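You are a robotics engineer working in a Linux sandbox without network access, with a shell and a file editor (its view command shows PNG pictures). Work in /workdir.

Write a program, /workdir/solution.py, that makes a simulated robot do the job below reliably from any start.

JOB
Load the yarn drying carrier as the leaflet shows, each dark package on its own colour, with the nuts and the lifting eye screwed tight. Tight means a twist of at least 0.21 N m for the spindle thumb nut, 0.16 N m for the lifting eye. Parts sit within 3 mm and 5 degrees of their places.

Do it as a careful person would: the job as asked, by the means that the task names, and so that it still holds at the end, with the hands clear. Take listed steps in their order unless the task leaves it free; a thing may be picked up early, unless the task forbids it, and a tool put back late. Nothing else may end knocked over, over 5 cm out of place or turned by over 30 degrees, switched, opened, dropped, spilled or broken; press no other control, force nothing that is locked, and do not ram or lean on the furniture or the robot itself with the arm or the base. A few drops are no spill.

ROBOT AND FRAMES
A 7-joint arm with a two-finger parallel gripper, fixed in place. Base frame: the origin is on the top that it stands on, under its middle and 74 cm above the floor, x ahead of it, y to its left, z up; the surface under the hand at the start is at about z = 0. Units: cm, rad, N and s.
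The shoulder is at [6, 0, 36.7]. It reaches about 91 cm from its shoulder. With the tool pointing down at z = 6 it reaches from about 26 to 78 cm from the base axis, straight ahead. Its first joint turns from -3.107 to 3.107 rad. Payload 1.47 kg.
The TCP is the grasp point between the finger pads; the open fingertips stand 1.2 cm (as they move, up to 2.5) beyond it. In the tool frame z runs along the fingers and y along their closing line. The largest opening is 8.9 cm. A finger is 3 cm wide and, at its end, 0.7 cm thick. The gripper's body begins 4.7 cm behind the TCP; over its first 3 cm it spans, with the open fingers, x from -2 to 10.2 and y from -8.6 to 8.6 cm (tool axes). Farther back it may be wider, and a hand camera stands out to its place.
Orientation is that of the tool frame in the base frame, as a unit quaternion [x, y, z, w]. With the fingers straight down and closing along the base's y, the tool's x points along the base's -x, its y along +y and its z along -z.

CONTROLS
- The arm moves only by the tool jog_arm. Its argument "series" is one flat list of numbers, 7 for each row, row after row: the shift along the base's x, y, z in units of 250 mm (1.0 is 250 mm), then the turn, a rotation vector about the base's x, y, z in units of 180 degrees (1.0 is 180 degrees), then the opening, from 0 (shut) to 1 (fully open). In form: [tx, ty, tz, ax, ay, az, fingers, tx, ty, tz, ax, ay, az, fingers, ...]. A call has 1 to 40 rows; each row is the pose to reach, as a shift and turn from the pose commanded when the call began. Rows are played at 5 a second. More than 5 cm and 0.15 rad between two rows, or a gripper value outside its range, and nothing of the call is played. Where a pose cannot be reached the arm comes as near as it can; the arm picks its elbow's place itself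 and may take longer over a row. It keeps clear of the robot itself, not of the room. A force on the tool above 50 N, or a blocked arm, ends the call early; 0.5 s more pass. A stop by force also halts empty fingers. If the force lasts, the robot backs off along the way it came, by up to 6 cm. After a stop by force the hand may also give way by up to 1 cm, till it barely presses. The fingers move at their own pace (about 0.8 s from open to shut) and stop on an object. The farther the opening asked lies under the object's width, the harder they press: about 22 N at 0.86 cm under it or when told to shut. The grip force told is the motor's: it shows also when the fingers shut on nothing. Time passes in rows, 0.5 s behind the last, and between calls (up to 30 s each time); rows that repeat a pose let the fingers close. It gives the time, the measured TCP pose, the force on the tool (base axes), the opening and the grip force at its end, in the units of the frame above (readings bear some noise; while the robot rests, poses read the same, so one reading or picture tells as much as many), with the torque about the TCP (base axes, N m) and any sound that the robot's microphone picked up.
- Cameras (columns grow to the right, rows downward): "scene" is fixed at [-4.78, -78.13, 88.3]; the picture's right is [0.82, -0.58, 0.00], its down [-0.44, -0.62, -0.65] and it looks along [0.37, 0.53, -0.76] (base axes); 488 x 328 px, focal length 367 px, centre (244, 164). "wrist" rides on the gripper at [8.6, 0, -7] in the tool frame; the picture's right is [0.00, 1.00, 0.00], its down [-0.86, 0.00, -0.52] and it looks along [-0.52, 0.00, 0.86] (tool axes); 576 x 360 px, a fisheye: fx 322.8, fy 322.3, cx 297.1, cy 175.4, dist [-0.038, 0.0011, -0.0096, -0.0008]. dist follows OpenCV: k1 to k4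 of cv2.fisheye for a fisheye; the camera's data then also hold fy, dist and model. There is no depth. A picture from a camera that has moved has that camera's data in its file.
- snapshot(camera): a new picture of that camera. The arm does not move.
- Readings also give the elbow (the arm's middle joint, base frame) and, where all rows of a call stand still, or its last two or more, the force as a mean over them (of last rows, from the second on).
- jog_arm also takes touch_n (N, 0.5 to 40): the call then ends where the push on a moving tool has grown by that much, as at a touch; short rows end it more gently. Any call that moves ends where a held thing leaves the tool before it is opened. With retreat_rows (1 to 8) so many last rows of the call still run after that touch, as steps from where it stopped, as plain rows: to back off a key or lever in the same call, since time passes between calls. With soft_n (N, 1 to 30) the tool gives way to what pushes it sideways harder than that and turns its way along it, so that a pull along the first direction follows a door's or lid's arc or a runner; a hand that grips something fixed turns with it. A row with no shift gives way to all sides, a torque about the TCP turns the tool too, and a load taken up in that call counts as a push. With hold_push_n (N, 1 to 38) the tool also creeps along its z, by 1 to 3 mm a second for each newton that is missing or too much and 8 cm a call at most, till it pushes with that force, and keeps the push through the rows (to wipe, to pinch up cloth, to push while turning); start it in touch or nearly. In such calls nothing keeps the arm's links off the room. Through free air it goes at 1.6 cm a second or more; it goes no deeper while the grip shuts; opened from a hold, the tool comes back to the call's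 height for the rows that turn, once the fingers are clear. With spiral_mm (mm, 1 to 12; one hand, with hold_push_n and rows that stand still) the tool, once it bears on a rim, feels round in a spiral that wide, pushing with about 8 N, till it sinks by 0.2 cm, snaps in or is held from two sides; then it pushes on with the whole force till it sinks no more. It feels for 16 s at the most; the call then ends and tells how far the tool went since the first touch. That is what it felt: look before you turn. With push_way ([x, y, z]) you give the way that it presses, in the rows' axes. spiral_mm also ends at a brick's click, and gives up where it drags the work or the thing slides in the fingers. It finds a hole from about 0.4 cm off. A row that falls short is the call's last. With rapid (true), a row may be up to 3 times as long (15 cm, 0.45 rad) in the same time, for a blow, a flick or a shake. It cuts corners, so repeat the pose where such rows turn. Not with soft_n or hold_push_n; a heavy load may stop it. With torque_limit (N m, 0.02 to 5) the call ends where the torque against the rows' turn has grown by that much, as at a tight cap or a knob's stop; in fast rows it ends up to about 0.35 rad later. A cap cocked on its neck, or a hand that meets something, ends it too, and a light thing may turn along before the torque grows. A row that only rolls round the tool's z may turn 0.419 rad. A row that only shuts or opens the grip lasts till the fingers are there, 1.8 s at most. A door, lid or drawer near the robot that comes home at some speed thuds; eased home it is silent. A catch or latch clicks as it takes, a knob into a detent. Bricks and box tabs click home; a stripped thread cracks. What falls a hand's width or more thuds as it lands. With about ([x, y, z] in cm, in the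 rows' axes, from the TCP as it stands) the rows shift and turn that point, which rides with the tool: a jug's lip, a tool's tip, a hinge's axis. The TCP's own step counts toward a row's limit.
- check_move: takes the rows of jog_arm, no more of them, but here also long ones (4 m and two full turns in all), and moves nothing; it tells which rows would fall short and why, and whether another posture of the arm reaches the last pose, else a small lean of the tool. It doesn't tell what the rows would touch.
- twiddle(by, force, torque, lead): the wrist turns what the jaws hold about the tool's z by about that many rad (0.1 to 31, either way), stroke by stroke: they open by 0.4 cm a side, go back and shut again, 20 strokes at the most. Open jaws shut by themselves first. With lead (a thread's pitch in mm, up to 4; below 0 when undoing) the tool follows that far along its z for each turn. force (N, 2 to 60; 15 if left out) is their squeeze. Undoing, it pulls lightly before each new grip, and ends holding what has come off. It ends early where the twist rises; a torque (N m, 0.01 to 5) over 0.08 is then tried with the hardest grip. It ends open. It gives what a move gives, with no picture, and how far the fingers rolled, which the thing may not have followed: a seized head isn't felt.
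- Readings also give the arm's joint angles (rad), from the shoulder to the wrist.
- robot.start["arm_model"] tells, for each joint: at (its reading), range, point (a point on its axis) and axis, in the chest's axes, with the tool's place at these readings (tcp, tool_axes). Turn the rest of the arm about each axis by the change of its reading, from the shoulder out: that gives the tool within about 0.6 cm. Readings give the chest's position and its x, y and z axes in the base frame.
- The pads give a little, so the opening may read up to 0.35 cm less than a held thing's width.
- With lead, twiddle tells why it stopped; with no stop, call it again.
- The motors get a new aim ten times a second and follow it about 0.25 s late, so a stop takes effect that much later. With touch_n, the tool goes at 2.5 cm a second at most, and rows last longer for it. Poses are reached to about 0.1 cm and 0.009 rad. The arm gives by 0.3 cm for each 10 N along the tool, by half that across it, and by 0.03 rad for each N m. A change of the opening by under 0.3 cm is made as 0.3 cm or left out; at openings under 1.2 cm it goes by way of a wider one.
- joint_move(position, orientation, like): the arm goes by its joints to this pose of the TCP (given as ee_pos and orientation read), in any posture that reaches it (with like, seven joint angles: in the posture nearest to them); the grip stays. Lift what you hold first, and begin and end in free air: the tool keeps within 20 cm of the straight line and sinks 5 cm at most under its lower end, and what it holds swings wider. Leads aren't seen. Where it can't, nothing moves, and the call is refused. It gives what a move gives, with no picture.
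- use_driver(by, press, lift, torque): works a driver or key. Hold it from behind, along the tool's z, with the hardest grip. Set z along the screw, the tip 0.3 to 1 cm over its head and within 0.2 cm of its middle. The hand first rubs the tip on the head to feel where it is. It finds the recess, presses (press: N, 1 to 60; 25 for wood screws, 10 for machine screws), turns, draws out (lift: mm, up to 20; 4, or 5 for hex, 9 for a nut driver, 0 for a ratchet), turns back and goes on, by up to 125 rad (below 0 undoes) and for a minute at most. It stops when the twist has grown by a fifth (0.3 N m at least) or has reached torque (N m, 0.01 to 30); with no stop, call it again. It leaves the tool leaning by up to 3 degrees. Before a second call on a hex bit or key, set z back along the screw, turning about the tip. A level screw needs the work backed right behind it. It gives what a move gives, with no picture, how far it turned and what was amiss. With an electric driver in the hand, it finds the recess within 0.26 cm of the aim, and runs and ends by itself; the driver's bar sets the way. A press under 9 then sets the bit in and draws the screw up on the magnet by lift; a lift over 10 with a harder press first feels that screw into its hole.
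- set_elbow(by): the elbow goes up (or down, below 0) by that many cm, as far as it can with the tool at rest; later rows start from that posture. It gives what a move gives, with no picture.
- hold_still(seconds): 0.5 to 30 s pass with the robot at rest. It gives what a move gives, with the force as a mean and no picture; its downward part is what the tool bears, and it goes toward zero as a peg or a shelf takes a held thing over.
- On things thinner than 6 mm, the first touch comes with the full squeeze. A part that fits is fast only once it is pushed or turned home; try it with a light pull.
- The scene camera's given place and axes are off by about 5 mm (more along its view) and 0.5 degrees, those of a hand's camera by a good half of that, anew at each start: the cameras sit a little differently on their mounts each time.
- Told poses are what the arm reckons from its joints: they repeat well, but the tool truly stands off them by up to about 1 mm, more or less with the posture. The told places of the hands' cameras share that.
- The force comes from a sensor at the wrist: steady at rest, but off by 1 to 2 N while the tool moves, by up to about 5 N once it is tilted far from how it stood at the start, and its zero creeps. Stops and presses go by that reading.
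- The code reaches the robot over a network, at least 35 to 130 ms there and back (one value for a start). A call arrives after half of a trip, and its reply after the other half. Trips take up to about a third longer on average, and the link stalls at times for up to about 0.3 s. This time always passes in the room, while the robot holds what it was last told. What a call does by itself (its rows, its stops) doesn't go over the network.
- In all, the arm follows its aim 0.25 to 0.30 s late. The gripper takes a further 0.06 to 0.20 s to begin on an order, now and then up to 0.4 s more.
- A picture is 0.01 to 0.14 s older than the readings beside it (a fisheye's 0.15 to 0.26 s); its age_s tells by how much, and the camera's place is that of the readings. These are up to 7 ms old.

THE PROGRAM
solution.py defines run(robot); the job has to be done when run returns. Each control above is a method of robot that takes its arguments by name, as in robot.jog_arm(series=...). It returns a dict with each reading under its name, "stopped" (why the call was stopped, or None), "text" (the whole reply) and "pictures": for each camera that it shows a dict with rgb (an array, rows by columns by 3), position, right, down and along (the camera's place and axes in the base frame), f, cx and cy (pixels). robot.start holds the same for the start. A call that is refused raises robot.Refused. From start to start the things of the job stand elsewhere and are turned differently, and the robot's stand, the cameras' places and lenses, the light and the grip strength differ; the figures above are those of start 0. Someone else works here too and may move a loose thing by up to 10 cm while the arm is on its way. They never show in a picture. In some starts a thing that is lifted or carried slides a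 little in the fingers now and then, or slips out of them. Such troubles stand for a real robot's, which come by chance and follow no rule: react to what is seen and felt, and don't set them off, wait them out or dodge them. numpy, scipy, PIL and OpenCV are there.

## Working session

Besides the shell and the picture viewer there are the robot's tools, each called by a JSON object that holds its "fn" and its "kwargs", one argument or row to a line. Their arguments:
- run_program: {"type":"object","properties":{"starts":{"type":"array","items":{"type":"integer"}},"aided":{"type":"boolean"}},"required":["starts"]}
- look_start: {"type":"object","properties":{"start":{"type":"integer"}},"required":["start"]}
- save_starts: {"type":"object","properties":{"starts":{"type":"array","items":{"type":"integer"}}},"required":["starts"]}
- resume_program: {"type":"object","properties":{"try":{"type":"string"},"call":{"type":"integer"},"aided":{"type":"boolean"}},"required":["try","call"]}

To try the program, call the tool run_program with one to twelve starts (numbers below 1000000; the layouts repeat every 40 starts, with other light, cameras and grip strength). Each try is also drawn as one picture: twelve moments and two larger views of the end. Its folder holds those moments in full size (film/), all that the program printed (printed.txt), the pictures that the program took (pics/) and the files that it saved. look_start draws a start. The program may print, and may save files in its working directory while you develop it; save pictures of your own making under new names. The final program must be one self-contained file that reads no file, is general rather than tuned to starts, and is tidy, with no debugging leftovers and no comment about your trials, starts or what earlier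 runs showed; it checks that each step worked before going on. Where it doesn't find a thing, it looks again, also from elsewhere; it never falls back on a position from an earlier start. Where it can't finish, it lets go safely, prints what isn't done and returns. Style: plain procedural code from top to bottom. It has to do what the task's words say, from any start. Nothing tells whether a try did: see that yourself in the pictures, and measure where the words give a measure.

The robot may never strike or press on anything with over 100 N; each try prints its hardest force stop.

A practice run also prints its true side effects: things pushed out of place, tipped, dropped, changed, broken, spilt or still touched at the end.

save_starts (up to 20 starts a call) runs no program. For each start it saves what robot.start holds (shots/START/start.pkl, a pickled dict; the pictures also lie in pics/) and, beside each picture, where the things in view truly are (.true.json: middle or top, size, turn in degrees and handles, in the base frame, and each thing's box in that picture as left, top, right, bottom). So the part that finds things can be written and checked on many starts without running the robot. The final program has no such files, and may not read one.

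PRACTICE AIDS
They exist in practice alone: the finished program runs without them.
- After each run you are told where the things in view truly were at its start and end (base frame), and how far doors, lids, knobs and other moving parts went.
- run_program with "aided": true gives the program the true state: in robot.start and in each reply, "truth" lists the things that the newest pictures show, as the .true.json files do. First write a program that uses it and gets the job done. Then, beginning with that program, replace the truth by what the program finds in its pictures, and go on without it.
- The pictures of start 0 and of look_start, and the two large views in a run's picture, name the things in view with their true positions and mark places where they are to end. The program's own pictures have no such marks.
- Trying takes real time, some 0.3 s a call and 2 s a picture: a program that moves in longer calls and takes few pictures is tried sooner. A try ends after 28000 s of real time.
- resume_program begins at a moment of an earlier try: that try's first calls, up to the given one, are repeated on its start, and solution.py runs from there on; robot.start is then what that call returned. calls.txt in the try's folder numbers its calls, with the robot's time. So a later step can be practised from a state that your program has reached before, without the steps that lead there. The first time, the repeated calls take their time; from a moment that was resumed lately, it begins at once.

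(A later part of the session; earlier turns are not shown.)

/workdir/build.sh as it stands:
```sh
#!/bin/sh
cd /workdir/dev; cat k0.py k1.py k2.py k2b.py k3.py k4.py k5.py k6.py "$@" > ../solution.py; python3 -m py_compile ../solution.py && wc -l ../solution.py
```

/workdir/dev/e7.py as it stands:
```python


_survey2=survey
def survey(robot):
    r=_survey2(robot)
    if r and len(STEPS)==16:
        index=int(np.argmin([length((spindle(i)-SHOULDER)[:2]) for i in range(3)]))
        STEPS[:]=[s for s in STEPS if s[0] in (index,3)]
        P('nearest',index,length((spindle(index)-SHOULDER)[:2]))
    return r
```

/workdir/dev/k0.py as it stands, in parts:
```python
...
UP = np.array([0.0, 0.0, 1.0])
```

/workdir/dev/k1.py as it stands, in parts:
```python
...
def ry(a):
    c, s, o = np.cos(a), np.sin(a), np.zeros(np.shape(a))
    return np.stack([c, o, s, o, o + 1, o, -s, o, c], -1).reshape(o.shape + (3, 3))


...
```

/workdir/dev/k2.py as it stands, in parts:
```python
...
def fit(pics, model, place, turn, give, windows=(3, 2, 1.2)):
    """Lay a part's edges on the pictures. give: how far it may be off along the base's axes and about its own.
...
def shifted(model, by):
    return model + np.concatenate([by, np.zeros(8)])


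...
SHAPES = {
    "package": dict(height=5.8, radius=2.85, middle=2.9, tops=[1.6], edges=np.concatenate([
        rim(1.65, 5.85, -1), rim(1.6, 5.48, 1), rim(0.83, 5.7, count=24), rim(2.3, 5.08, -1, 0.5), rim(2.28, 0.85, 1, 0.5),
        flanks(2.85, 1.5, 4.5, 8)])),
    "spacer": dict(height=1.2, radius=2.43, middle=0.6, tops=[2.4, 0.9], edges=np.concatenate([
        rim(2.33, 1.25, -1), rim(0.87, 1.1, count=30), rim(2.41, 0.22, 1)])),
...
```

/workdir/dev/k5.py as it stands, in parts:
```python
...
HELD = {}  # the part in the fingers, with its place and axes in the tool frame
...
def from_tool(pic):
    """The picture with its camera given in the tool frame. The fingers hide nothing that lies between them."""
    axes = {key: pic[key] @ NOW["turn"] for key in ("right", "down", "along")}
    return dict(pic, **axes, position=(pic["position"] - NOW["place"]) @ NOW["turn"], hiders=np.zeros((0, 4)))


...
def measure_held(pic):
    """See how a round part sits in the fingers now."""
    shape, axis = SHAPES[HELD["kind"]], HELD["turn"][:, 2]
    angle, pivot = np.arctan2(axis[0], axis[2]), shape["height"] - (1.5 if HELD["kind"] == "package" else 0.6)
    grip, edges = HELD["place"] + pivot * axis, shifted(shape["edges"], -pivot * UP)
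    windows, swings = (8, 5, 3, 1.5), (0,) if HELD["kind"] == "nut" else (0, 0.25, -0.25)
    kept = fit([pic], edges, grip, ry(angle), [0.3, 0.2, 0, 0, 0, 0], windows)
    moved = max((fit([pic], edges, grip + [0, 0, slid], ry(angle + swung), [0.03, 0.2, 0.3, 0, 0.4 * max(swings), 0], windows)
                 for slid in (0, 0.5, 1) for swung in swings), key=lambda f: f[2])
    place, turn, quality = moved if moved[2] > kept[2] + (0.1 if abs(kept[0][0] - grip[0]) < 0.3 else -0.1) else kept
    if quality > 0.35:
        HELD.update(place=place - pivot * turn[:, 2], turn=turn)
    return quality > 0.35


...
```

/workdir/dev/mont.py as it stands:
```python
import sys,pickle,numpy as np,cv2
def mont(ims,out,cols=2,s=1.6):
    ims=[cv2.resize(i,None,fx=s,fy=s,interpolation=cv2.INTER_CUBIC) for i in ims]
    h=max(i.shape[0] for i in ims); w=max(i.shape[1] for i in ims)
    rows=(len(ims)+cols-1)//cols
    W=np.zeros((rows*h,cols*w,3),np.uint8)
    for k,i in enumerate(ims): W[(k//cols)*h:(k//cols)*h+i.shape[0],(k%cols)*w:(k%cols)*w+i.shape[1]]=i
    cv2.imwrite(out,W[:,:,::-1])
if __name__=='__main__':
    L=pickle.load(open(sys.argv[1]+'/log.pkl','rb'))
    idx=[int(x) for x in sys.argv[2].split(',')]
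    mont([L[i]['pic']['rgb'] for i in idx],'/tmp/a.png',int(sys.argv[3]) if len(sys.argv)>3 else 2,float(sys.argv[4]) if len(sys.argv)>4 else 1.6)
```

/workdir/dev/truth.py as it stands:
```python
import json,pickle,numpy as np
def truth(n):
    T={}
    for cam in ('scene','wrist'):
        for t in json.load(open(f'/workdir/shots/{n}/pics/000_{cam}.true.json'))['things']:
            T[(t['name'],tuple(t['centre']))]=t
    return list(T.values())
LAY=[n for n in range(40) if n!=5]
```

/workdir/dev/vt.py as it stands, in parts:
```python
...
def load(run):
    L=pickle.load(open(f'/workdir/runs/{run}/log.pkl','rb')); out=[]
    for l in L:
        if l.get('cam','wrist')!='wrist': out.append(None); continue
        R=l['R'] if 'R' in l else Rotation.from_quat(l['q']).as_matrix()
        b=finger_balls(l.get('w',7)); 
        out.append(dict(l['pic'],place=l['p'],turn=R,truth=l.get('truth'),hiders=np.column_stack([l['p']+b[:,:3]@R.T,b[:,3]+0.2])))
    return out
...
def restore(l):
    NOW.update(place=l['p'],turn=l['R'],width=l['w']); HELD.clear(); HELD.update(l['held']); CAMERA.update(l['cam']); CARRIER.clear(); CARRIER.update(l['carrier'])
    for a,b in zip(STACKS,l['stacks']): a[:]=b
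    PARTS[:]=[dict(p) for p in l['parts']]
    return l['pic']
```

```bash
cd /workdir; cat dev/t13.py; for k in plate nut spacer package; do python3 dev/t13.py $k 0.25 2>&1 | tail -5 | cut -c1-220; done
```

```text
from vt import *
rows=pickle.load(open('dev/held2.pkl','rb')); kind=sys.argv[1]; last=None; E=[]
for a,i,l,t in rows:
    h=l['held']
    if h['kind']!=kind: continue
    first=last!=(a,i-1); last=(a,i)
    if not first or abs(l['p'][2]-25)>9: continue
    pic=restore(l); m=SHAPES[kind]['middle']
    true=(np.array(t['centre'])-l['p'])@l['R']
    prior=middle(HELD)-true; a0=HELD['turn'][0,2]
    ok=measure_held(from_tool(pic)); post=middle(HELD)-true; E.append((prior,post))
    if abs(prior).max()>float(sys.argv[2]) or abs(post).max()>float(sys.argv[2]) or t['tilt']>2: print(a,i,'w %.2f lean %.2f'%(l['w'],a0),'prior err',prior,'post err',post,'dlean %.2f'%(HELD['turn'][0,2]-a0),'tilt',t['tilt'],ok)
E=np.array(E); print(len(E),'median',np.median(E,0).ravel(),'rms',np.sqrt((E**2).mean(0)).ravel())
start18 41 w 5.28 lean 0.00 prior err [-0.16  0.06  0.08] post err [-0.32  0.15  0.08] dlean -0.00 tilt 0 True
start18 50 w 5.28 lean -0.00 prior err [0.44 0.09 0.07] post err [0.44 0.09 0.07] dlean 0.00 tilt 1 False
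36 median [ 0.03 -0.01 -0.01 -0.    0.04  0.  ] rms [0.1  0.04 0.04 0.11 0.08 0.05]
start13 56 w 3.12 lean -0.00 prior err [ 0.26  0.01 -0.48] post err [ 0.26 -0.06 -0.2 ] dlean 0.00 tilt 0 True
start13 71 w 3.12 lean 0.19 prior err [-0.02 -0.03  0.22] post err [-0.01  0.06  0.01] dlean 0.00 tilt 5 True
start48 77 w 3.00 lean -0.00 prior err [ 0.15  0.   -0.81] post err [ 0.16  0.08 -0.14] dlean 0.00 tilt 0 True
start48 91 w 3.11 lean 0.00 prior err [ 0.31 -0.03 -0.4 ] post err [ 0.5 -0.  -0.4] dlean 0.00 tilt 0 True
41 median [ 0.04 -0.    0.02  0.01  0.04  0.01] rms [0.13 0.04 0.2  0.16 0.09 0.12]
36 median [0.03 0.01 0.03 0.01 0.09 0.03] rms [0.08 0.04 0.05 0.1  0.11 0.06]
start1 62 w 5.67 lean -0.00 prior err [ 0.13 -0.   -0.04] post err [ 0.28 -0.03 -0.04] dlean -0.00 tilt 0 True
start13 37 w 5.72 lean 0.00 prior err [-0.09 -0.03  0.09] post err [ 0.   -0.05 -0.02] dlean -0.06 tilt 4 True
start16 64 w 5.69 lean 0.00 prior err [0.01 0.03 0.13] post err [-0.06  0.16  0.03] dlean 0.06 tilt 3 True
start48 13 w 5.51 lean 0.00 prior err [ 0.05 -0.    0.02] post err [-0.02  0.04 -0.07] dlean 0.06 tilt 3 True
74 median [ 0.01  0.01  0.01  0.    0.05 -0.01] rms [0.1  0.03 0.1  0.1  0.1  0.06]
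```

```bash
cd /workdir; cat dev/vt.py; cat > dev/t18.py <<'E'
from vt import *
rows=pickle.load(open('dev/held2.pkl','rb'))
for a,i,l,t in rows:
    if (a,i) in (('start18',50),('start18',41)):
        pic=from_tool(restore(l))
        shape, axis = SHAPES[HELD["kind"]], HELD["turn"][:, 2]
        angle, pivot = np.arctan2(axis[0], axis[2]), shape["height"] - 0.6
        grip, edges = HELD["place"] + pivot * axis, shifted(shape["edges"], -pivot * UP)
        for w in ((8,5,3,1.5),(14,8,5,3,1.5)):
            r=fit([pic], edges, grip, ry(angle), [0.3, 0.2, 0, 0, 0, 0], w); print(a,i,grip,r[0],r[2])
        for dx in (-0.4,0.4):
            r=fit([pic], edges, grip+[dx,0,0], ry(angle), [0.3, 0.2, 0, 0, 0, 0], (8,5,3,1.5)); print(dx,r[0],r[2])
        cv2.imwrite('pics/m%d.png'%i,cv2.resize(pic['rgb'][...,::-1],None,fx=1.5,fy=1.5))
E
python3 dev/t18.py
```

```text
import sys,pickle,time; sys.path.insert(0,'/workdir/dev')
for f in ('k0','k1','k2','k2b','k3','k4','k5','k6'): exec(open(f'/workdir/dev/{f}.py').read())
from truth import *
from mont import mont
np.set_printoptions(precision=2,suppress=True,linewidth=200)
def load(run):
    L=pickle.load(open(f'/workdir/runs/{run}/log.pkl','rb')); out=[]
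    for l in L:
        if l.get('cam','wrist')!='wrist': out.append(None); continue
        R=l['R'] if 'R' in l else Rotation.from_quat(l['q']).as_matrix()
        b=finger_balls(l.get('w',7)); 
        out.append(dict(l['pic'],place=l['p'],turn=R,truth=l.get('truth'),hiders=np.column_stack([l['p']+b[:,:3]@R.T,b[:,3]+0.2])))
    return out
def white(pics):
    px=np.concatenate([p['rgb'][::4,::4].reshape(-1,3) for p in pics if p]).astype(float)
    s=np.ptp(px,axis=1)/px.max(1).clip(1); b=px.mean(1)
    CAMERA['white']=np.median(px[(s<.25)&(b>np.percentile(b,55))],0)
KIND=lambda t:'package' if 'yarn' in t['name'] else 'spacer' if 'spacer' in t['name'] else 'plate' if 'plate' in t['name'] else 'nut' if 'nut' in t['name'] else 'eye' if 'eye' in t['name'] else 'carrier'
def tparts(T):
    out=[]
    for t in T:
        k=KIND(t)
        if k=='carrier':
            for nm,a in zip(DARK,np.radians(t.get('yaw',0)+np.array([-90,30,150]))): out.append(dict(kind='seat',name=nm,place=np.array([t['centre'][0]+6.5*np.cos(a),t['centre'][1]+6.5*np.sin(a),2.7]),tilt=0))
        elif k!='eye': out.append(dict(kind=k,name=t['name'].split()[0] if k=='package' else k,place=np.array([*t['centre'][:2],t['foot_top_z'][0]]),tilt=t.get('tilt',0)))
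    return out
def overlay(pic,model,place,turn,half=None,K=4):
    P,_,f=edge_points(pic,model,place,turn); uv=project(pic,P); ok=f&in_sight(pic,P)
    c=uv.mean(0); half=half or int(abs(uv-c).max()*1.25)+4; K=200/half
    M=np.array([[K,0,200-K*c[0]],[0,K,200-K*c[1]]]); im=cv2.warpAffine(pic['rgb'],M,(400,400),flags=cv2.INTER_CUBIC)
    for p in uv[ok]: cv2.circle(im,tuple(int(round(x*4)) for x in (p-c)*K+200),5,(255,0,255),-1,cv2.LINE_AA,2)
    return im
import os
def prepared(run):
    pics=load(run); white(pics); f=f'/workdir/runs/{run}/cal.pkl'
    if not os.path.exists(f):
        CAMERA['mount']=np.zeros(6)
        F=[s for p in pics for k in SHAPES if k!='eye' for s in sightings(p,k,2.7 if k=='seat' else .4)]
        G=grouped(F); calibrate(G)
        for s in F: s['pic']=[i for i,p in enumerate(pics) if p is s['pic']][0]
        pickle.dump((CAMERA['mount'],G),open(f,'wb'))
    CAMERA['mount'],G=pickle.load(open(f,'rb'))
    for g in G:
        for s in g: s['pic']=pics[s['pic']]
    return pics,G
SURV=[f'014_start{n}' for n in [1,2,3,4,6,7,8,9,10,11,14,23]]
def logof(run): return pickle.load(open(f'/workdir/runs/{run}/log.pkl','rb'))
def restore(l):
    NOW.update(place=l['p'],turn=l['R'],width=l['w']); HELD.clear(); HELD.update(l['held']); CAMERA.update(l['cam']); CARRIER.clear(); CARRIER.update(l['carrier'])
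    for a,b in zip(STACKS,l['stacks']): a[:]=b
    PARTS[:]=[dict(p) for p in l['parts']]
    return l['pic']
start18 41 [0.08 0.   1.76] [-0.08  0.09  1.76] 0.7394589611894523
start18 41 [0.08 0.   1.76] [-0.08  0.09  1.76] 0.7370746578853935
-0.4 [-0.08  0.09  1.76] 0.7374786911442902
0.4 [ 0.39 -0.02  1.76] 0.24411332530242155
start18 50 [0.03 0.   1.7 ] [ 0.03 -0.1   1.7 ] 0.3310643146311708
start18 50 [0.03 0.   1.7 ] [-0.52  0.12  1.7 ] 0.8000041131923872
-0.4 [-0.52  0.12  1.7 ] 0.7995063910126521
0.4 [0.54 0.13 1.7 ] 0.2830549546699551
```

```bash
cd /workdir; python3 - <<'E'
s=open('dev/k5.py').read()
s=s.replace('''    kept = fit([pic], edges, grip, ry(angle), [0.3, 0.2, 0, 0, 0, 0], windows)
''','''    kept = max((fit([pic], edges, grip + [off, 0, 0], ry(angle), [0.3, 0.2, 0, 0, 0, 0], windows) for off in (0, 0.4, -0.4)),
               key=lambda f: f[2] - 0.2 * abs(f[0][0] - grip[0]))
''')
open('dev/k5.py','w').write(s)
E
for k in plate nut spacer package; do python3 dev/t13.py $k 0.25 2>&1 | tail -5 | cut -c1-220; done; ./build.sh dbg.py e7.py
```

```text
start18 41 w 5.28 lean 0.00 prior err [-0.16  0.06  0.08] post err [-0.32  0.15  0.08] dlean -0.00 tilt 0 True
start18 50 w 5.28 lean -0.00 prior err [0.44 0.09 0.07] post err [-0.11  0.2   0.07] dlean 0.00 tilt 1 True
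36 median [ 0.03 -0.01 -0.01 -0.    0.04  0.  ] rms [0.1  0.04 0.04 0.08 0.09 0.05]
start13 56 w 3.12 lean -0.00 prior err [ 0.26  0.01 -0.48] post err [ 0.26 -0.06 -0.2 ] dlean 0.00 tilt 0 True
start13 71 w 3.12 lean 0.19 prior err [-0.02 -0.03  0.22] post err [-0.01  0.06  0.01] dlean 0.00 tilt 5 True
start48 77 w 3.00 lean -0.00 prior err [ 0.15  0.   -0.81] post err [ 0.16  0.08 -0.14] dlean 0.00 tilt 0 True
start48 91 w 3.11 lean 0.00 prior err [ 0.31 -0.03 -0.4 ] post err [ 0.5 -0.  -0.4] dlean 0.00 tilt 0 True
41 median [ 0.04 -0.    0.02  0.01  0.04  0.01] rms [0.13 0.04 0.2  0.16 0.09 0.12]
36 median [0.03 0.01 0.03 0.01 0.09 0.03] rms [0.08 0.04 0.05 0.1  0.11 0.06]
start1 62 w 5.67 lean -0.00 prior err [ 0.13 -0.   -0.04] post err [ 0.28 -0.03 -0.04] dlean -0.00 tilt 0 True
start13 37 w 5.72 lean 0.00 prior err [-0.09 -0.03  0.09] post err [ 0.   -0.05 -0.02] dlean -0.06 tilt 4 True
start16 64 w 5.69 lean 0.00 prior err [0.01 0.03 0.13] post err [-0.14  0.17  0.13] dlean -0.00 tilt 3 True
start48 13 w 5.51 lean 0.00 prior err [ 0.05 -0.    0.02] post err [-0.02  0.04 -0.07] dlean 0.06 tilt 3 True
74 median [ 0.01  0.01  0.01  0.    0.05 -0.01] rms [0.1  0.03 0.1  0.1  0.1  0.07]
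1547 ../solution.py
```

{"fn": "run_program", "kwargs": {
  "starts": [32,6,28,18,16,13,21,0],
  "aided": true
}}

```text
start 32: the program ran to its end; ended at 811 s after 570 calls; force stops 0; side effects: none; picture: runs/024_start32/film.png
truly, at the start (base frame, cm): drying carrier middle [22.9, 9.3, 9.2], turned -91.0 degrees; red yarn package middle [39.1, 27.6, 3.4], turned -88.0 degrees; pink yarn package middle [20.3, 35.5, 3.4], turned 52.0 degrees; package spacer middle [39.5, -9.8, 1.1], turned -90.0 degrees; top plate middle [27.0, -13.2, 1.1], turned -163.0 degrees; green yarn package middle [20.2, 26.7, 3.4], turned -88.0 degrees; yellow yarn package middle [29.6, 27.1, 3.4], turned -88.0 degrees; package spacer middle [39.5, -18.0, 1.1], turned -90.0 degrees; top plate middle [34.7, -35.6, 0.6], turned 107.0 degrees; blue yarn package middle [28.9, 43.1, 3.4], turned -88.0 degrees; white yarn package middle [38.4, 43.5, 3.4], turned -88.0 degrees; package spacer middle [39.5, -26.2, 1.1], turned -90.0 degrees; top plate middle [25.2, -34.7, 0.6], turned -170.0 degrees; spindle thumb nut middle [20.5, -9.8, 1.4], turned -90.0 degrees; spindle thumb nut middle [20.5, -18.0, 1.4], turned -90.0 degrees; spindle thumb nut middle [20.5, -26.2, 1.4], turned -90.0 degrees
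truly, at the end (base frame, cm): drying carrier middle [22.9, 9.3, 9.2], turned -91.0 degrees; red yarn package middle [39.1, 27.5, 3.4], turned -88.0 degrees; pink yarn package middle [20.3, 35.5, 3.4], turned 52.0 degrees; package spacer middle [16.4, 9.4, 9.4], turned -55.0 degrees; top plate middle [26.8, -13.2, 1.1], turned -163.0 degrees; green yarn package middle [16.4, 9.4, 5.9], turned 134.0 degrees; yellow yarn package middle [16.4, 9.4, 12.9], turned 165.0 degrees; package spacer middle [39.4, -17.9, 1.1], turned -89.0 degrees; top plate middle [34.7, -35.6, 0.6], turned 107.0 degrees; blue yarn package middle [28.9, 43.1, 3.4], turned -88.0 degrees; white yarn package middle [38.4, 43.5, 3.4], turned -88.0 degrees; package spacer middle [39.5, -26.1, 1.1], turned -90.0 degrees; top plate middle [16.3, 9.4, 16.4], turned -52.0 degrees; spindle thumb nut middle [16.4, 9.4, 17.8], turned 11.0 degrees; spindle thumb nut middle [20.4, -18.1, 1.4], turned -90.0 degrees; spindle thumb nut middle [20.5, -26.3, 1.4], turned -90.0 degrees
The carrier is loaded and tight.
stacks [5, 0, 0, 1] t 811 cpu 84

start 6: the program ran to its end; ended at 726 s after 481 calls; force stops 0; side effects: none; picture: runs/024_start6/film.png
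truly, at the start (base frame, cm): drying carrier middle [26.9, 7.8, 9.2], turned -87.0 degrees; red yarn package middle [49.8, 39.9, 2.9], turned 72.0 degrees; pink yarn package middle [19.8, 39.4, 3.4], turned 157.0 degrees; package spacer middle [38.3, -14.2, 1.1], turned 163.0 degrees; top plate middle [26.9, -15.2, 1.1], turned 36.0 degrees; green yarn package middle [20.5, 28.0, 3.4], turned -90.0 degrees; yellow yarn package middle [30.0, 28.0, 3.4], turned -90.0 degrees; package spacer middle [34.2, -40.0, 0.6], turned -24.0 degrees; top plate middle [26.8, -24.0, 1.1], turned -159.0 degrees; blue yarn package middle [30.0, 44.0, 3.4], turned -90.0 degrees; white yarn package middle [39.5, 44.0, 3.4], turned -90.0 degrees; package spacer middle [39.5, -26.2, 1.1], turned -90.0 degrees; top plate middle [26.2, -35.4, 0.6], turned 15.0 degrees; spindle thumb nut middle [20.5, -9.8, 1.4], turned -90.0 degrees; spindle thumb nut middle [20.5, -18.0, 1.4], turned -90.0 degrees; spindle thumb nut middle [20.5, -26.2, 1.4], turned -90.0 degrees
truly, at the end (base frame, cm): drying carrier middle [26.9, 7.8, 9.2], turned -88.0 degrees; red yarn package middle [49.8, 39.9, 2.9], turned 72.0 degrees; pink yarn package middle [19.8, 39.4, 3.4], turned 157.0 degrees; package spacer middle [20.4, 7.5, 9.4], turned 45.0 degrees; top plate middle [26.9, -15.2, 1.1], turned 36.0 degrees; green yarn package middle [20.4, 7.5, 5.9], turned 75.0 degrees; yellow yarn package middle [20.4, 7.5, 12.9], turned 30.0 degrees; package spacer middle [34.2, -40.0, 0.6], turned -24.0 degrees; top plate middle [26.8, -24.0, 1.1], turned -159.0 degrees; blue yarn package middle [30.0, 44.0, 3.4], turned -97.0 degrees; white yarn package middle [39.5, 44.0, 3.4], turned -90.0 degrees;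 package spacer middle [39.5, -26.2, 1.1], turned -90.0 degrees; top plate middle [20.3, 7.5, 16.4], turned -88.0 degrees; spindle thumb nut middle [20.4, 7.5, 17.8], turned -33.0 degrees; spindle thumb nut middle [20.5, -18.0, 1.4], turned -90.0 degrees; spindle thumb nut middle [20.5, -26.2, 1.4], turned -90.0 degrees
The carrier is loaded and tight.
stacks [5, 0, 0, 1] t 726 cpu 63

start 28: the program ran to its end; ended at 687 s after 474 calls; force stops 0; side effects: none; picture: runs/024_start28/film.png
truly, at the start (base frame, cm): drying carrier middle [27.1, 8.3, 9.2], turned -90.0 degrees; red yarn package middle [39.5, 28.0, 3.4], turned -90.0 degrees; pink yarn package middle [20.5, 44.0, 3.4], turned -90.0 degrees; package spacer middle [39.5, -9.8, 1.1], turned -90.0 degrees; top plate middle [30.0, -9.8, 1.1], turned -90.0 degrees; green yarn package middle [26.8, 26.0, 3.5], turned -112.0 degrees; yellow yarn package middle [23.4, 36.2, 3.4], turned 14.0 degrees; package spacer middle [39.5, -18.0, 1.1], turned -90.0 degrees; top plate middle [30.0, -18.0, 1.1], turned -90.0 degrees; blue yarn package middle [32.7, 46.5, 3.5], turned 29.0 degrees; white yarn package middle [42.0, 41.6, 3.5], turned -29.0 degrees; package spacer middle [34.4, -34.1, 0.6], turned 29.0 degrees; top plate middle [25.2, -34.6, 0.6], turned 34.0 degrees; spindle thumb nut middle [20.9, -12.4, 1.4], turned 3.0 degrees; spindle thumb nut middle [22.4, -19.7, 1.4], turned 82.0 degrees; spindle thumb nut middle [20.5, -26.2, 1.4], turned -90.0 degrees
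truly, at the end (base frame, cm): drying carrier middle [27.0, 8.3, 9.2], turned -90.0 degrees; red yarn package middle [39.5, 28.0, 3.4], turned -90.0 degrees; pink yarn package middle [20.5, 44.0, 3.4], turned -90.0 degrees; package spacer middle [20.5, 8.3, 9.4], turned -105.0 degrees; top plate middle [30.0, -9.8, 1.1], turned -90.0 degrees; green yarn package middle [20.6, 8.3, 5.9], turned 97.0 degrees; yellow yarn package middle [20.4, 8.3, 12.9], turned -136.0 degrees; package spacer middle [39.5, -18.0, 1.1], turned -90.0 degrees; top plate middle [30.0, -18.0, 1.1], turned -90.0 degrees; blue yarn package middle [32.7, 46.5, 3.5], turned 29.0 degrees; white yarn package middle [42.0, 41.6, 3.5], turned -29.0 degrees; package spacer middle [34.4, -34.1, 0.6], turned 29.0 degrees; top plate middle [20.4, 8.3, 16.4], turned -71.0 degrees; spindle thumb nut middle [20.9, -12.4, 1.4], turned 3.0 degrees; spindle thumb nut middle [22.4, -19.7, 1.4], turned 82.0 degrees; spindle thumb nut middle [20.5, 8.3, 17.8], turned -37.0 degrees
The carrier is loaded and tight.
stacks [5, 0, 0, 1] t 687 cpu 60

start 18: the program ran to its end; ended at 856 s after 551 calls; force stops 0; side effects: none; picture: runs/024_start18/film.png
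truly, at the start (base frame, cm): drying carrier middle [26.8, 9.2, 9.2], turned -89.0 degrees; red yarn package middle [40.0, 37.3, 3.4], turned -67.0 degrees; pink yarn package middle [18.1, 38.1, 3.4], turned -82.0 degrees; package spacer middle [37.3, -15.2, 1.1], turned -177.0 degrees; top plate middle [30.0, -9.8, 1.1], turned -90.0 degrees; green yarn package middle [20.2, 28.5, 3.4], turned -84.0 degrees; yellow yarn package middle [29.7, 29.4, 3.4], turned -84.0 degrees; package spacer middle [38.0, -37.0, 0.6], turned 15.0 degrees; top plate middle [30.0, -18.0, 1.1], turned -90.0 degrees; blue yarn package middle [28.1, 45.3, 3.4], turned -84.0 degrees; white yarn package middle [37.6, 46.3, 3.4], turned -84.0 degrees; package spacer middle [39.5, -26.2, 1.1], turned -90.0 degrees; top plate middle [28.0, -33.6, 0.6], turned -143.0 degrees; spindle thumb nut middle [20.5, -9.8, 1.4], turned -90.0 degrees; spindle thumb nut middle [22.6, -15.9, 1.4], turned -152.0 degrees; spindle thumb nut middle [23.0, -22.6, 1.4], turned 34.0 degrees
truly, at the end (base frame, cm): drying carrier middle [27.0, 9.1, 9.2], turned -88.0 degrees; red yarn package middle [40.0, 37.3, 3.4], turned -67.0 degrees; pink yarn package middle [18.1, 38.1, 3.4], turned -82.0 degrees; package spacer middle [20.5, 8.9, 9.4], turned 52.0 degrees; top plate middle [30.0, -9.8, 1.1], turned -90.0 degrees; green yarn package middle [20.5, 8.8, 5.9], turned -145.0 degrees; yellow yarn package middle [20.4, 8.9, 12.9], turned 21.0 degrees; package spacer middle [38.0, -37.0, 0.6], turned 15.0 degrees; top plate middle [20.5, 8.9, 16.4], turned -89.0 degrees; blue yarn package middle [28.1, 45.3, 3.4], turned -84.0 degrees; white yarn package middle [37.6, 46.3, 3.4], turned -84.0 degrees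; package spacer middle [39.5, -26.2, 1.1], turned -90.0 degrees; top plate middle [28.0, -33.6, 0.6], turned -143.0 degrees; spindle thumb nut middle [7.8, 39.8, 0.9], turned -14.0 degrees; spindle thumb nut middle [22.6, -15.9, 1.4], turned -152.0 degrees; spindle thumb nut middle [20.5, 8.9, 17.8], turned -90.0 degrees
The carrier is loaded and tight.
stacks [5, 0, 0, 1] t 856 cpu 98

start 16: the program ran to its end; ended at 714 s after 486 calls; force stops 0; side effects: none; picture: runs/024_start16/film.png
truly, at the start (base frame, cm): drying carrier middle [27.4, 9.7, 9.2], turned -90.0 degrees; red yarn package middle [39.9, 36.1, 3.4], turned -90.0 degrees; pink yarn package middle [17.0, 36.4, 3.5], turned -98.0 degrees; package spacer middle [37.6, -9.4, 1.1], turned -94.0 degrees; top plate middle [28.1, -8.8, 1.1], turned -94.0 degrees; green yarn package middle [19.8, 27.8, 3.4], turned -87.0 degrees; yellow yarn package middle [29.3, 28.3, 3.4], turned -87.0 degrees; package spacer middle [37.1, -17.5, 1.1], turned -94.0 degrees; top plate middle [27.6, -16.9, 1.1], turned -94.0 degrees; blue yarn package middle [27.1, 40.9, 3.4], turned 4.0 degrees; white yarn package middle [37.9, 44.8, 3.4], turned -87.0 degrees; package spacer middle [32.6, -24.5, 1.1], turned 97.0 degrees; top plate middle [26.4, -37.8, 0.6], turned -55.0 degrees; spindle thumb nut middle [18.7, -8.1, 1.4], turned -94.0 degrees; spindle thumb nut middle [18.1, -16.3, 1.4], turned -94.0 degrees; spindle thumb nut middle [17.6, -24.5, 1.4], turned -94.0 degrees
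truly, at the end (base frame, cm): drying carrier middle [27.4, 9.7, 9.2], turned -90.0 degrees; red yarn package middle [39.9, 36.1, 3.4], turned -90.0 degrees; pink yarn package middle [17.0, 36.4, 3.5], turned -98.0 degrees; package spacer middle [20.9, 9.6, 9.4], turned 92.0 degrees; top plate middle [20.9, 9.6, 16.4], turned -49.0 degrees; green yarn package middle [20.9, 9.7, 5.9], turned 138.0 degrees; yellow yarn package middle [20.8, 9.7, 12.9], turned 120.0 degrees; package spacer middle [37.1, -17.5, 1.1], turned -94.0 degrees; top plate middle [27.6, -16.9, 1.1], turned -94.0 degrees; blue yarn package middle [27.1, 40.9, 3.4], turned 4.0 degrees; white yarn package middle [37.9, 44.8, 3.4], turned -87.0 degrees; package spacer middle [32.6, -24.5, 1.1], turned 97.0 degrees; top plate middle [26.4, -37.8, 0.6], turned -55.0 degrees; spindle thumb nut middle [20.9, 9.7, 17.8], turned -56.0 degrees; spindle thumb nut middle [18.1, -16.3, 1.4], turned -94.0 degrees; spindle thumb nut middle [17.6, -24.5, 1.4], turned -94.0 degrees
The carrier is loaded and tight.
stacks [5, 0, 0, 1] t 714 cpu 60

start 13: the program ran to its end; ended at 636 s after 441 calls; force stops 0; side effects: none; picture: runs/024_start13/film.png
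truly, at the start (base frame, cm): drying carrier middle [27.3, 9.4, 9.2], turned -86.0 degrees; red yarn package middle [37.9, 27.9, 3.4], turned -92.0 degrees; pink yarn package middle [16.7, 41.5, 3.5], turned 93.0 degrees; package spacer middle [39.5, -9.8, 1.1], turned -90.0 degrees; top plate middle [30.0, -9.8, 1.1], turned -90.0 degrees; green yarn package middle [18.9, 28.7, 3.4], turned -92.0 degrees; yellow yarn package middle [26.6, 33.2, 3.4], turned -88.0 degrees; package spacer middle [39.5, -18.0, 1.1], turned -90.0 degrees; top plate middle [30.0, -18.0, 1.1], turned -90.0 degrees; blue yarn package middle [29.1, 44.3, 3.4], turned -92.0 degrees; white yarn package middle [38.6, 43.9, 3.4], turned -92.0 degrees; package spacer middle [33.6, -24.7, 1.1], turned 92.0 degrees; top plate middle [30.1, -37.6, 0.6], turned 66.0 degrees; spindle thumb nut middle [20.5, -9.8, 1.4], turned -90.0 degrees; spindle thumb nut middle [21.8, -16.8, 1.4], turned -85.0 degrees; spindle thumb nut middle [20.5, -28.8, 1.4], turned -20.0 degrees
truly, at the end (base frame, cm): drying carrier middle [27.3, 9.4, 9.2], turned -86.0 degrees; red yarn package middle [37.9, 27.9, 3.4], turned -92.0 degrees; pink yarn package middle [16.7, 41.5, 3.5], turned 93.0 degrees; package spacer middle [20.8, 8.9, 9.4], turned 104.0 degrees; top plate middle [20.8, 8.8, 16.4], turned -46.0 degrees; green yarn package middle [20.8, 8.9, 5.9], turned 179.0 degrees; yellow yarn package middle [20.8, 8.8, 12.9], turned 92.0 degrees; package spacer middle [39.5, -18.0, 1.1], turned -90.0 degrees; top plate middle [30.0, -18.0, 1.1], turned -90.0 degrees; blue yarn package middle [29.1, 44.3, 3.4], turned -92.0 degrees; white yarn package middle [38.6, 43.9, 3.4], turned -92.0 degrees; package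 spacer middle [33.6, -24.7, 1.1], turned 92.0 degrees; top plate middle [30.1, -37.6, 0.6], turned 66.0 degrees; spindle thumb nut middle [20.9, 8.9, 17.8], turned -54.0 degrees; spindle thumb nut middle [21.9, -16.8, 1.4], turned -85.0 degrees; spindle thumb nut middle [20.5, -28.8, 1.4], turned -20.0 degrees
The carrier is loaded and tight.
stacks [5, 0, 0, 1] t 636 cpu 53

start 21: the program ran to its end; ended at 850 s after 581 calls; force stops 0; side effects: none; picture: runs/024_start21/film.png
truly, at the start (base frame, cm): drying carrier middle [26.5, 23.4, 9.2], turned -95.0 degrees; red yarn package middle [37.6, 44.6, 3.4], turned -85.0 degrees; pink yarn package middle [17.3, 58.9, 3.4], turned -85.0 degrees; package spacer middle [39.5, 5.2, 1.1], turned -90.0 degrees; top plate middle [30.0, 5.2, 1.1], turned -90.0 degrees; green yarn package middle [18.7, 43.0, 3.4], turned -85.0 degrees; yellow yarn package middle [28.2, 43.8, 3.4], turned -85.0 degrees; package spacer middle [39.5, -3.0, 1.1], turned -90.0 degrees; top plate middle [30.0, -3.0, 1.1], turned -90.0 degrees; blue yarn package middle [22.4, 51.6, 3.4], turned -83.0 degrees; white yarn package middle [36.3, 60.5, 3.4], turned -85.0 degrees; package spacer middle [39.5, -11.2, 1.1], turned -90.0 degrees; top plate middle [31.5, -22.1, 0.6], turned -149.0 degrees; spindle thumb nut middle [20.5, 5.2, 1.4], turned -90.0 degrees; spindle thumb nut middle [22.7, -0.8, 1.4], turned -166.0 degrees; spindle thumb nut middle [21.4, -14.0, 1.4], turned 30.0 degrees
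truly, at the end (base frame, cm): drying carrier middle [26.4, 23.5, 9.2], turned -95.0 degrees; red yarn package middle [37.6, 44.6, 3.4], turned -85.0 degrees; pink yarn package middle [17.3, 58.9, 3.4], turned -85.0 degrees; package spacer middle [19.9, 24.0, 9.4], turned -13.0 degrees; top plate middle [20.0, 24.0, 16.4], turned -89.0 degrees; green yarn package middle [20.0, 24.0, 5.9], turned -150.0 degrees; yellow yarn package middle [19.9, 24.1, 12.9], turned -145.0 degrees; package spacer middle [39.5, -3.0, 1.1], turned -90.0 degrees; top plate middle [29.9, -3.1, 1.1], turned -88.0 degrees; blue yarn package middle [22.4, 51.6, 3.4], turned -83.0 degrees; white yarn package middle [36.3, 60.5, 3.4], turned -85.0 degrees; package spacer middle [39.5, -11.2, 1.1], turned -90.0 degrees; top plate middle [31.5, -22.1, 0.6], turned -149.0 degrees; spindle thumb nut middle [20.5, 5.2, 1.4], turned -90.0 degrees; spindle thumb nut middle [22.7, -0.8, 1.4], turned -166.0 degrees; spindle thumb nut middle [20.0, 24.0, 17.8], turned 136.0 degrees
The carrier is loaded and tight.
stacks [5, 0, 0, 1] t 850 cpu 124

start 0: the program ran to its end; ended at 620 s after 447 calls; force stops 0; side effects: none; picture: runs/024_start0/film.png
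truly, at the start (base frame, cm): drying carrier middle [26.8, -17.5, 9.2], turned -91.0 degrees; red yarn package middle [40.6, 11.7, 3.5], turned -114.0 degrees; pink yarn package middle [20.6, 22.6, 3.4], turned -96.0 degrees; package spacer middle [38.9, -62.6, 0.6], turned 130.0 degrees; top plate middle [30.0, -34.8, 1.1], turned -90.0 degrees; green yarn package middle [19.3, 10.8, 3.4], turned 83.0 degrees; yellow yarn package middle [27.9, 13.8, 3.4], turned 13.0 degrees; package spacer middle [39.5, -43.0, 1.1], turned -90.0 degrees; top plate middle [26.1, -41.8, 1.1], turned 0.0 degrees; blue yarn package middle [30.0, 21.6, 3.4], turned -96.0 degrees; white yarn package middle [39.5, 20.7, 3.4], turned -96.0 degrees; package spacer middle [39.5, -51.2, 1.1], turned -90.0 degrees; top plate middle [33.0, -52.6, 1.1], turned -1.0 degrees; spindle thumb nut middle [22.2, -32.8, 1.4], turned 139.0 degrees; spindle thumb nut middle [20.5, -43.0, 1.4], turned -90.0 degrees; spindle thumb nut middle [22.2, -48.8, 1.4], turned -30.0 degrees
truly, at the end (base frame, cm): drying carrier middle [26.8, -17.5, 9.2], turned -91.0 degrees; red yarn package middle [40.6, 11.7, 3.5], turned -114.0 degrees; pink yarn package middle [20.6, 22.6, 3.4], turned -96.0 degrees; package spacer middle [38.9, -62.6, 0.6], turned 130.0 degrees; top plate middle [20.3, -17.4, 16.4], turned -105.0 degrees; green yarn package middle [20.3, -17.5, 5.9], turned 51.0 degrees; yellow yarn package middle [20.3, -17.4, 12.9], turned 14.0 degrees; package spacer middle [20.3, -17.5, 9.4], turned -90.0 degrees; top plate middle [26.1, -41.8, 1.1], turned 0.0 degrees; blue yarn package middle [30.0, 21.6, 3.4], turned -96.0 degrees; white yarn package middle [39.5, 20.7, 3.4], turned -96.0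 degrees; package spacer middle [39.5, -51.2, 1.1], turned -90.0 degrees; top plate middle [33.1, -52.5, 1.1], turned -1.0 degrees; spindle thumb nut middle [20.3, -17.4, 17.8], turned 77.0 degrees; spindle thumb nut middle [20.5, -43.0, 1.4], turned -90.0 degrees; spindle thumb nut middle [22.2, -48.8, 1.4], turned -30.0 degrees
The carrier is loaded and tight.
stacks [5, 0, 0, 1] t 620 cpu 60
```

```bash
cd /workdir; for s in 32 6 28 18 16 13 21 0; do echo == $s; grep -E "^ ?> do_step|^  < .*False|^   < .*False|nearest" runs/024_start$s/trace.txt | cut -c1-110 | tr '\n' '|' ; echo; grep -E "torque=0.2[68]" runs/024_start$s/trace.txt | sed 's/F \[[^]]*\]//' | cut -c1-150; done
```

```text
== 32
 nearest 0 14.045569775075487| > do_step 0 package green t=72| > do_step 0 spacer spacer t=179| > do_step 0 package yellow t=268| > do_step 0 plate plate t=327|  < take  = False| > do_step 0 nut nut t=462| > do_step 3 eye eye t=645|
     #385 jog_arm torque=0.28 p [16.44  9.48 19.85] w 3.0  T [-0.2, 0.23, -0.17] q7 -2.6 STOP row 8: the torque grew by the amount asked; the c  
     #390 jog_arm torque=0.28 p [16.44  9.48 19.84] w 3.0  T [-0.17, 0.36, -0.21] q7 -2.6 STOP row 2: the torque grew by the amount asked; the c  
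     #522 jog_arm torque=0.26 p [23.03  9.4  22.88] w 1.01  T [-0.11, 0.06, -0.1] q7 -1.8 STOP row 3: the torque grew by the amount asked; the c  
     #527 jog_arm torque=0.26 p [23.04  9.4  22.88] w 1.01  T [-0.12, 0.03, -0.25] q7 -1.7 STOP row 3: the torque grew by the amount asked; the c  
== 6
 nearest 0 16.188193330899416| > do_step 0 package green t=76| > do_step 0 spacer spacer t=138| > do_step 0 package yellow t=191| > do_step 0 plate plate t=250| > do_step 0 nut nut t=309| > do_step 3 eye eye t=491|
     #292 jog_arm torque=0.28 p [20.41  7.51 19.82] w 2.99  T [-0.17, 0.01, 0.02] q7 -2.3 STOP row 12: the torque grew by the amount asked; the   
     #297 jog_arm torque=0.28 p [20.41  7.5  19.81] w 2.99  T [-0.2, -0.07, 0.1] q7 -2.3 STOP row 3: the torque grew by the amount asked; the c  
     #463 jog_arm torque=0.26 p [26.89  7.82 22.93] w 0.99  T [-0.01, -0.02, 0.22] q7 0.4 STOP row 8: the torque grew by the amount asked; the c  
     #468 jog_arm torque=0.26 p [26.91  7.82 22.93] w 0.99  T [-0.06, -0.01, 0.28] q7 0.4 STOP row 2: the torque grew by the amount asked; the c  
== 28
 nearest 0 16.623313715185983| > do_step 0 package green t=72| > do_step 0 spacer spacer t=131| > do_step 0 package yellow t=179| > do_step 0 plate plate t=227| > do_step 0 nut nut t=276| > do_step 3 eye eye t=460|   < reach_down 1.10 = False|
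     #287 jog_arm torque=0.28 p [20.52  8.38 19.74] w 3.12  T [0.11, 0.01, -0.24] q7 -2.5 STOP row 6: the torque grew by the amount asked; the c  
     #292 jog_arm torque=0.28 p [20.55  8.37 19.61] w 3.0  T [0.16, -0.12, -0.02] q7 -2.2 STOP row 10: the torque grew by the amount asked; the   
     #459 jog_arm torque=0.26 p [27.01  8.26 22.89] w 1.0  T [0.08, -0.03, -0.32] q7 1.3 STOP row 3: the torque grew by the amount asked; the c  
     #464 jog_arm torque=0.26 p [27.01  8.26 22.88] w 1.0  T [0.1, -0.04, -0.32] q7 1.3 STOP row 3: the torque grew by the amount asked; the c  
== 18
 nearest 0 16.955915539301373| > do_step 0 package green t=72| > do_step 0 spacer spacer t=143| > do_step 0 package yellow t=195| > do_step 0 plate plate t=247| > do_step 0 nut nut t=297|   < hover  = False|  < screw_on  = False| > do_step 3 eye eye t=635|
     #370 jog_arm torque=0.28 p [20.27  9.18 19.81] w 3.14  T [-0.17, 0.07, -0.06] q7 -0.7 STOP row 8: the torque grew by the amount asked; the c  
     #375 jog_arm torque=0.28 p [20.28  9.17 19.8 ] w 3.14  T [-0.01, -0.01, -0.19] q7 -0.6 STOP row 3: the torque grew by the amount asked; the c  
     #536 jog_arm torque=0.26 p [26.94  9.11 22.9 ] w 0.99  T [-0.01, 0.02, 0.15] q7 0.6 STOP row 4: the torque grew by the amount asked; the c  
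     #541 jog_arm torque=0.26 p [26.94  9.11 22.89] w 0.99  T [-0.02, 0.04, 0.12] q7 0.6 STOP row 2: the torque grew by the amount asked; the c  
== 16
 nearest 0 17.829664279617585| > do_step 0 package green t=69| > do_step 0 spacer spacer t=134| > do_step 0 package yellow t=183| > do_step 0 plate plate t=269| > do_step 0 nut nut t=310| > do_step 3 eye eye t=473|   < reach_down 1.10 = False|
     #284 jog_arm torque=0.28 p [20.88  9.72 19.77] w 3.1  T [0.04, 0.04, -0.07] q7 -1.0 STOP row 8: the torque grew by the amount asked; the c  
     #289 jog_arm torque=0.28 p [20.88  9.72 19.77] w 3.02  T [-0.05, 0.08, -0.03] q7 -1.0 STOP row 2: the torque grew by the amount asked; the c  
     #470 jog_arm torque=0.26 p [27.41  9.76 22.93] w 1.01  T [-0.1, 0.08, -0.27] q7 0.4 STOP row 6: the torque grew by the amount asked; the c  
     #475 jog_arm torque=0.26 p [27.41  9.76 22.93] w 1.01  T [-0.12, 0.08, -0.18] q7 0.4 STOP row 3: the torque grew by the amount asked; the c  
== 13
 nearest 0 17.16827634987746| > do_step 0 package green t=68| > do_step 0 spacer spacer t=156| > do_step 0 package yellow t=224| > do_step 0 plate plate t=274| > do_step 0 nut nut t=317| > do_step 3 eye eye t=482|
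     #285 jog_arm torque=0.28 p [20.86  8.91 19.71] w 3.0  T [0.15, -0.14, -0.01] q7 -0.8 STOP row 5: the torque grew by the amount asked; the c  
     #290 jog_arm torque=0.28 p [20.84  8.93 19.67] w 2.96  T [-0.09, -0.09, -0.28] q7 -0.7 STOP row 4: the torque grew by the amount asked; the c  
     #416 jog_arm torque=0.26 p [27.27  9.47 22.9 ] w 1.01  T [-0.03, -0.09, -0.06] q7 1.1 STOP row 4: the torque grew by the amount asked; the c  
     #421 jog_arm torque=0.26 p [27.3   9.47 22.92] w 1.01  T [-0.04, -0.11, -0.24] q7 1.1 STOP row 3: the torque grew by the amount asked; the c  
== 21
 nearest 0 27.859414194394926| > do_step 0 package green t=71| > do_step 0 spacer spacer t=122| > do_step 0 package yellow t=160| > do_step 0 plate plate t=194|  < take  = False| > do_step 0 nut nut t=352|   < reach_down 3.10 = False|   < reach_down 3.10 = False|   < reach_down 3.10 = False|  < take  = False| > do_step 3 eye eye t=692|
     #437 jog_arm torque=0.28 p [19.98 24.04 19.78] w 3.12  T [-0.08, 0.1, -0.12] q7 0.4 STOP row 6: the torque grew by the amount asked; the c  
     #442 jog_arm torque=0.28 p [20.   24.04 19.78] w 3.08  T [0.01, 0.04, -0.1] q7 0.5 STOP row 3: the torque grew by the amount asked; the c  
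     #571 jog_arm torque=0.26 p [26.41 23.47 22.87] w 1.0  T [0.01, 0.05, -0.1] q7 0.9 STOP row 3: the torque grew by the amount asked; the c  
     #576 jog_arm torque=0.26 p [26.42 23.47 22.86] w 1.0  T [-0.02, 0.03, -0.27] q7 0.9 STOP row 3: the torque grew by the amount asked; the c  
== 0
 nearest 0 22.49316961673641| > do_step 0 package green t=75| > do_step 0 spacer spacer t=134| > do_step 0 package yellow t=166| > do_step 0 plate plate t=202| > do_step 0 nut nut t=238| > do_step 3 eye eye t=387|
     #258 jog_arm torque=0.28 p [ 20.26 -17.33  19.86] w 3.0  T [0.08, 0.04, -0.24] q7 0.1 STOP row 9: the torque grew by the amount asked; the c  
     #263 jog_arm torque=0.28 p [ 20.26 -17.33  19.86] w 3.0  T [0.09, 0.04, 0.02] q7 0.1 STOP row 3: the torque grew by the amount asked; the c  
     #437 jog_arm torque=0.26 p [ 26.73 -17.52  22.92] w 1.01  T [0.02, 0.0, -0.14] q7 1.0 STOP row 3: the torque grew by the amount asked; the c  
     #442 jog_arm torque=0.26 p [ 26.73 -17.52  22.91] w 1.01  T [-0.03, 0.0, -0.28] q7 1.1 STOP row 3: the torque grew by the amount asked; the c  
```

```bash
cd /workdir; grep -h "heard" runs/024_start*/trace.txt | sed 's/.*heard/heard/' | cut -c1-80 | sort | uniq -c; grep -n -A22 "> run_down" runs/024_start6/trace.txt | head -30 | cut -c1-170; sed -n '292,300p' runs/024_start6/calls.txt
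cat > solution.py <<'E'
import numpy as np
def run(robot):
    def nut(r):
        t=[x for x in r.get('truth',[]) if 'nut' in x['name'] and x['centre'][2]>15]
        return (t[0].get('yaw'),t[0]['centre'][2]) if t else None
    print(robot.start['text'][:300])
    r=robot.jog_arm(series=[0]*6+[4.0/8.9]); r=robot.snapshot(camera='wrist'); print(nut(r))
    r=robot.jog_arm(series=[0]*7); r=robot.hold_still(seconds=0.5); print(r['width'],r['wrist_torque'],r['gripper_force'])
    for way,n in ((1,12),(-1,20)):
        for i in range(n):
            r=robot.jog_arm(series=[0,0,0,0,0,-way*0.025/np.pi,0]); r=robot.hold_still(seconds=0.5); s=robot.snapshot(camera='wrist')
            print(way,i,'q7 %.3f'%r['joint angles'][6],'w',r['width'],'Tz',r['wrist_torque'][2],nut(s))
E
```

```text
165:    > run_down nut t=362
166-     #208 jog_arm torque=0.12,soft_n=2,hold_p=4 p [20.37  7.48 19.74] w 2.99 F [-0.6, -0.1, 4.3] T [-0.04, 0.0, 0.04] q7 -0.1   
167-     #216 jog_arm torque=0.12,soft_n=2 p [20.37  7.48 19.79] w 3.07 F [0.6, -0.2, 0.1] T [-0.04, -0.01, 0.04] q7 -0.2   
168-     #224 jog_arm torque=0.12,soft_n=2 p [20.35  7.5  19.73] w 2.96 F [0.1, 0.4, 0.2] T [-0.02, -0.03, 0.01] q7 -0.1   
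169-     #232 jog_arm torque=0.12,soft_n=2 p [20.36  7.46 19.76] w 3.07 F [0.3, 0.2, 0.1] T [-0.01, -0.01, 0.04] q7 -0.1   
170-     #240 jog_arm torque=0.12,soft_n=2 p [20.4   7.52 19.78] w 2.99 F [0.0, -0.2, 0.0] T [-0.01, -0.03, 0.03] q7 -0.2   
171-     #248 jog_arm torque=0.12,soft_n=2 p [20.38  7.53 19.73] w 3.12 F [0.4, 0.0, 0.0] T [0.03, -0.03, 0.05] q7 -0.1   
172-     #256 jog_arm torque=0.12,soft_n=2 p [20.36  7.51 19.76] w 2.99 F [0.2, 0.0, 0.2] T [0.02, -0.14, 0.03] q7 -0.2   
173-     #264 jog_arm torque=0.12,soft_n=2 p [20.39  7.51 19.78] w 3.12 F [-0.2, 0.5, 0.1] T [0.02, -0.1, 0.04] q7 -0.1   
174-     #272 jog_arm torque=0.12,soft_n=2 p [20.38  7.53 19.66] w 2.99 F [0.2, 0.2, 0.2] T [0.04, -0.09, 0.04] q7 -0.2   
175-     #280 jog_arm torque=0.12,soft_n=2 p [20.36  7.49 19.68] w 3.12 F [-0.7, 1.1, 0.1] T [-0.22, -0.16, 0.11] q7 -0.1   
176-     #288 jog_arm torque=0.12,soft_n=2 p [20.4   7.48 19.84] w 3.12 F [-0.6, 0.8, 0.1] T [-0.09, -0.19, 0.08] q7 -2.7 STOP row 2: the torque grew by the amount asked;
177-     #292 jog_arm torque=0.28 p [20.41  7.51 19.82] w 2.99 F [0.1, 0.4, 0.4] T [-0.17, 0.01, 0.02] q7 -2.3 STOP row 12: the torque grew by the amount asked; the   
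178-     #297 jog_arm torque=0.28 p [20.41  7.5  19.81] w 2.99 F [-0.9, 0.5, 0.9] T [-0.2, -0.07, 0.1] q7 -2.3 STOP row 3: the torque grew by the amount asked; the c  
179-    < run_down  = True
180-    > seated 0 nut t=486
181-     snap 26 [18.13  5.54 25.72]
182-       fit shows_on ([20.54  7.54 17.31], z[0. 0. 1.], 0.88)
183-     < shows_on { } 0 nut = True
184-    < seated  = True
185-   < tighten  = True
186-  < screw_on  = True
187- < do_step  = True
--
257:    > run_down eye t=634
258-     #407 jog_arm torque=0.12,soft_n=2,hold_p=4 p [26.85  7.76 22.82] w 0.99 F [-0.8, -0.9, 4.0] T [-0.08, 0.04, 0.04] q7 2.8   
259-     #415 jog_arm torque=0.12,soft_n=2 p [26.85  7.81 22.87] w 0.99 F [2.0, -0.5, 0.2] T [-0.03, -0.06, 0.05] q7 2.9   
260-     #423 jog_arm torque=0.12,soft_n=2 p [26.89  7.83 22.81] w 0.99 F [3.3, -2.8, 0.1] T [-0.03, -0.04, 0.06] q7 2.7   
261-     #431 jog_arm torque=0.12,soft_n=2 p [26.9   7.81 22.78] w 0.99 F [1.2, 0.1, 0.2] T [-0.04, 0.02, 0.01] q7 2.8   
262-     #439 jog_arm torque=0.12,soft_n=2 p [26.9   7.81 22.76] w 0.99 F [0.4, 0.4, 0.2] T [-0.05, -0.01, 0.03] q7 2.8   
292 480.9 s jog_arm
293 482.1 s jog_arm
294 482.3 s check_move
295 483.6 s jog_arm
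296 483.7 s check_move
297 484.8 s jog_arm
298 486.1 s jog_arm
299 487.3 s jog_arm
300 488.4 s hold_still
```

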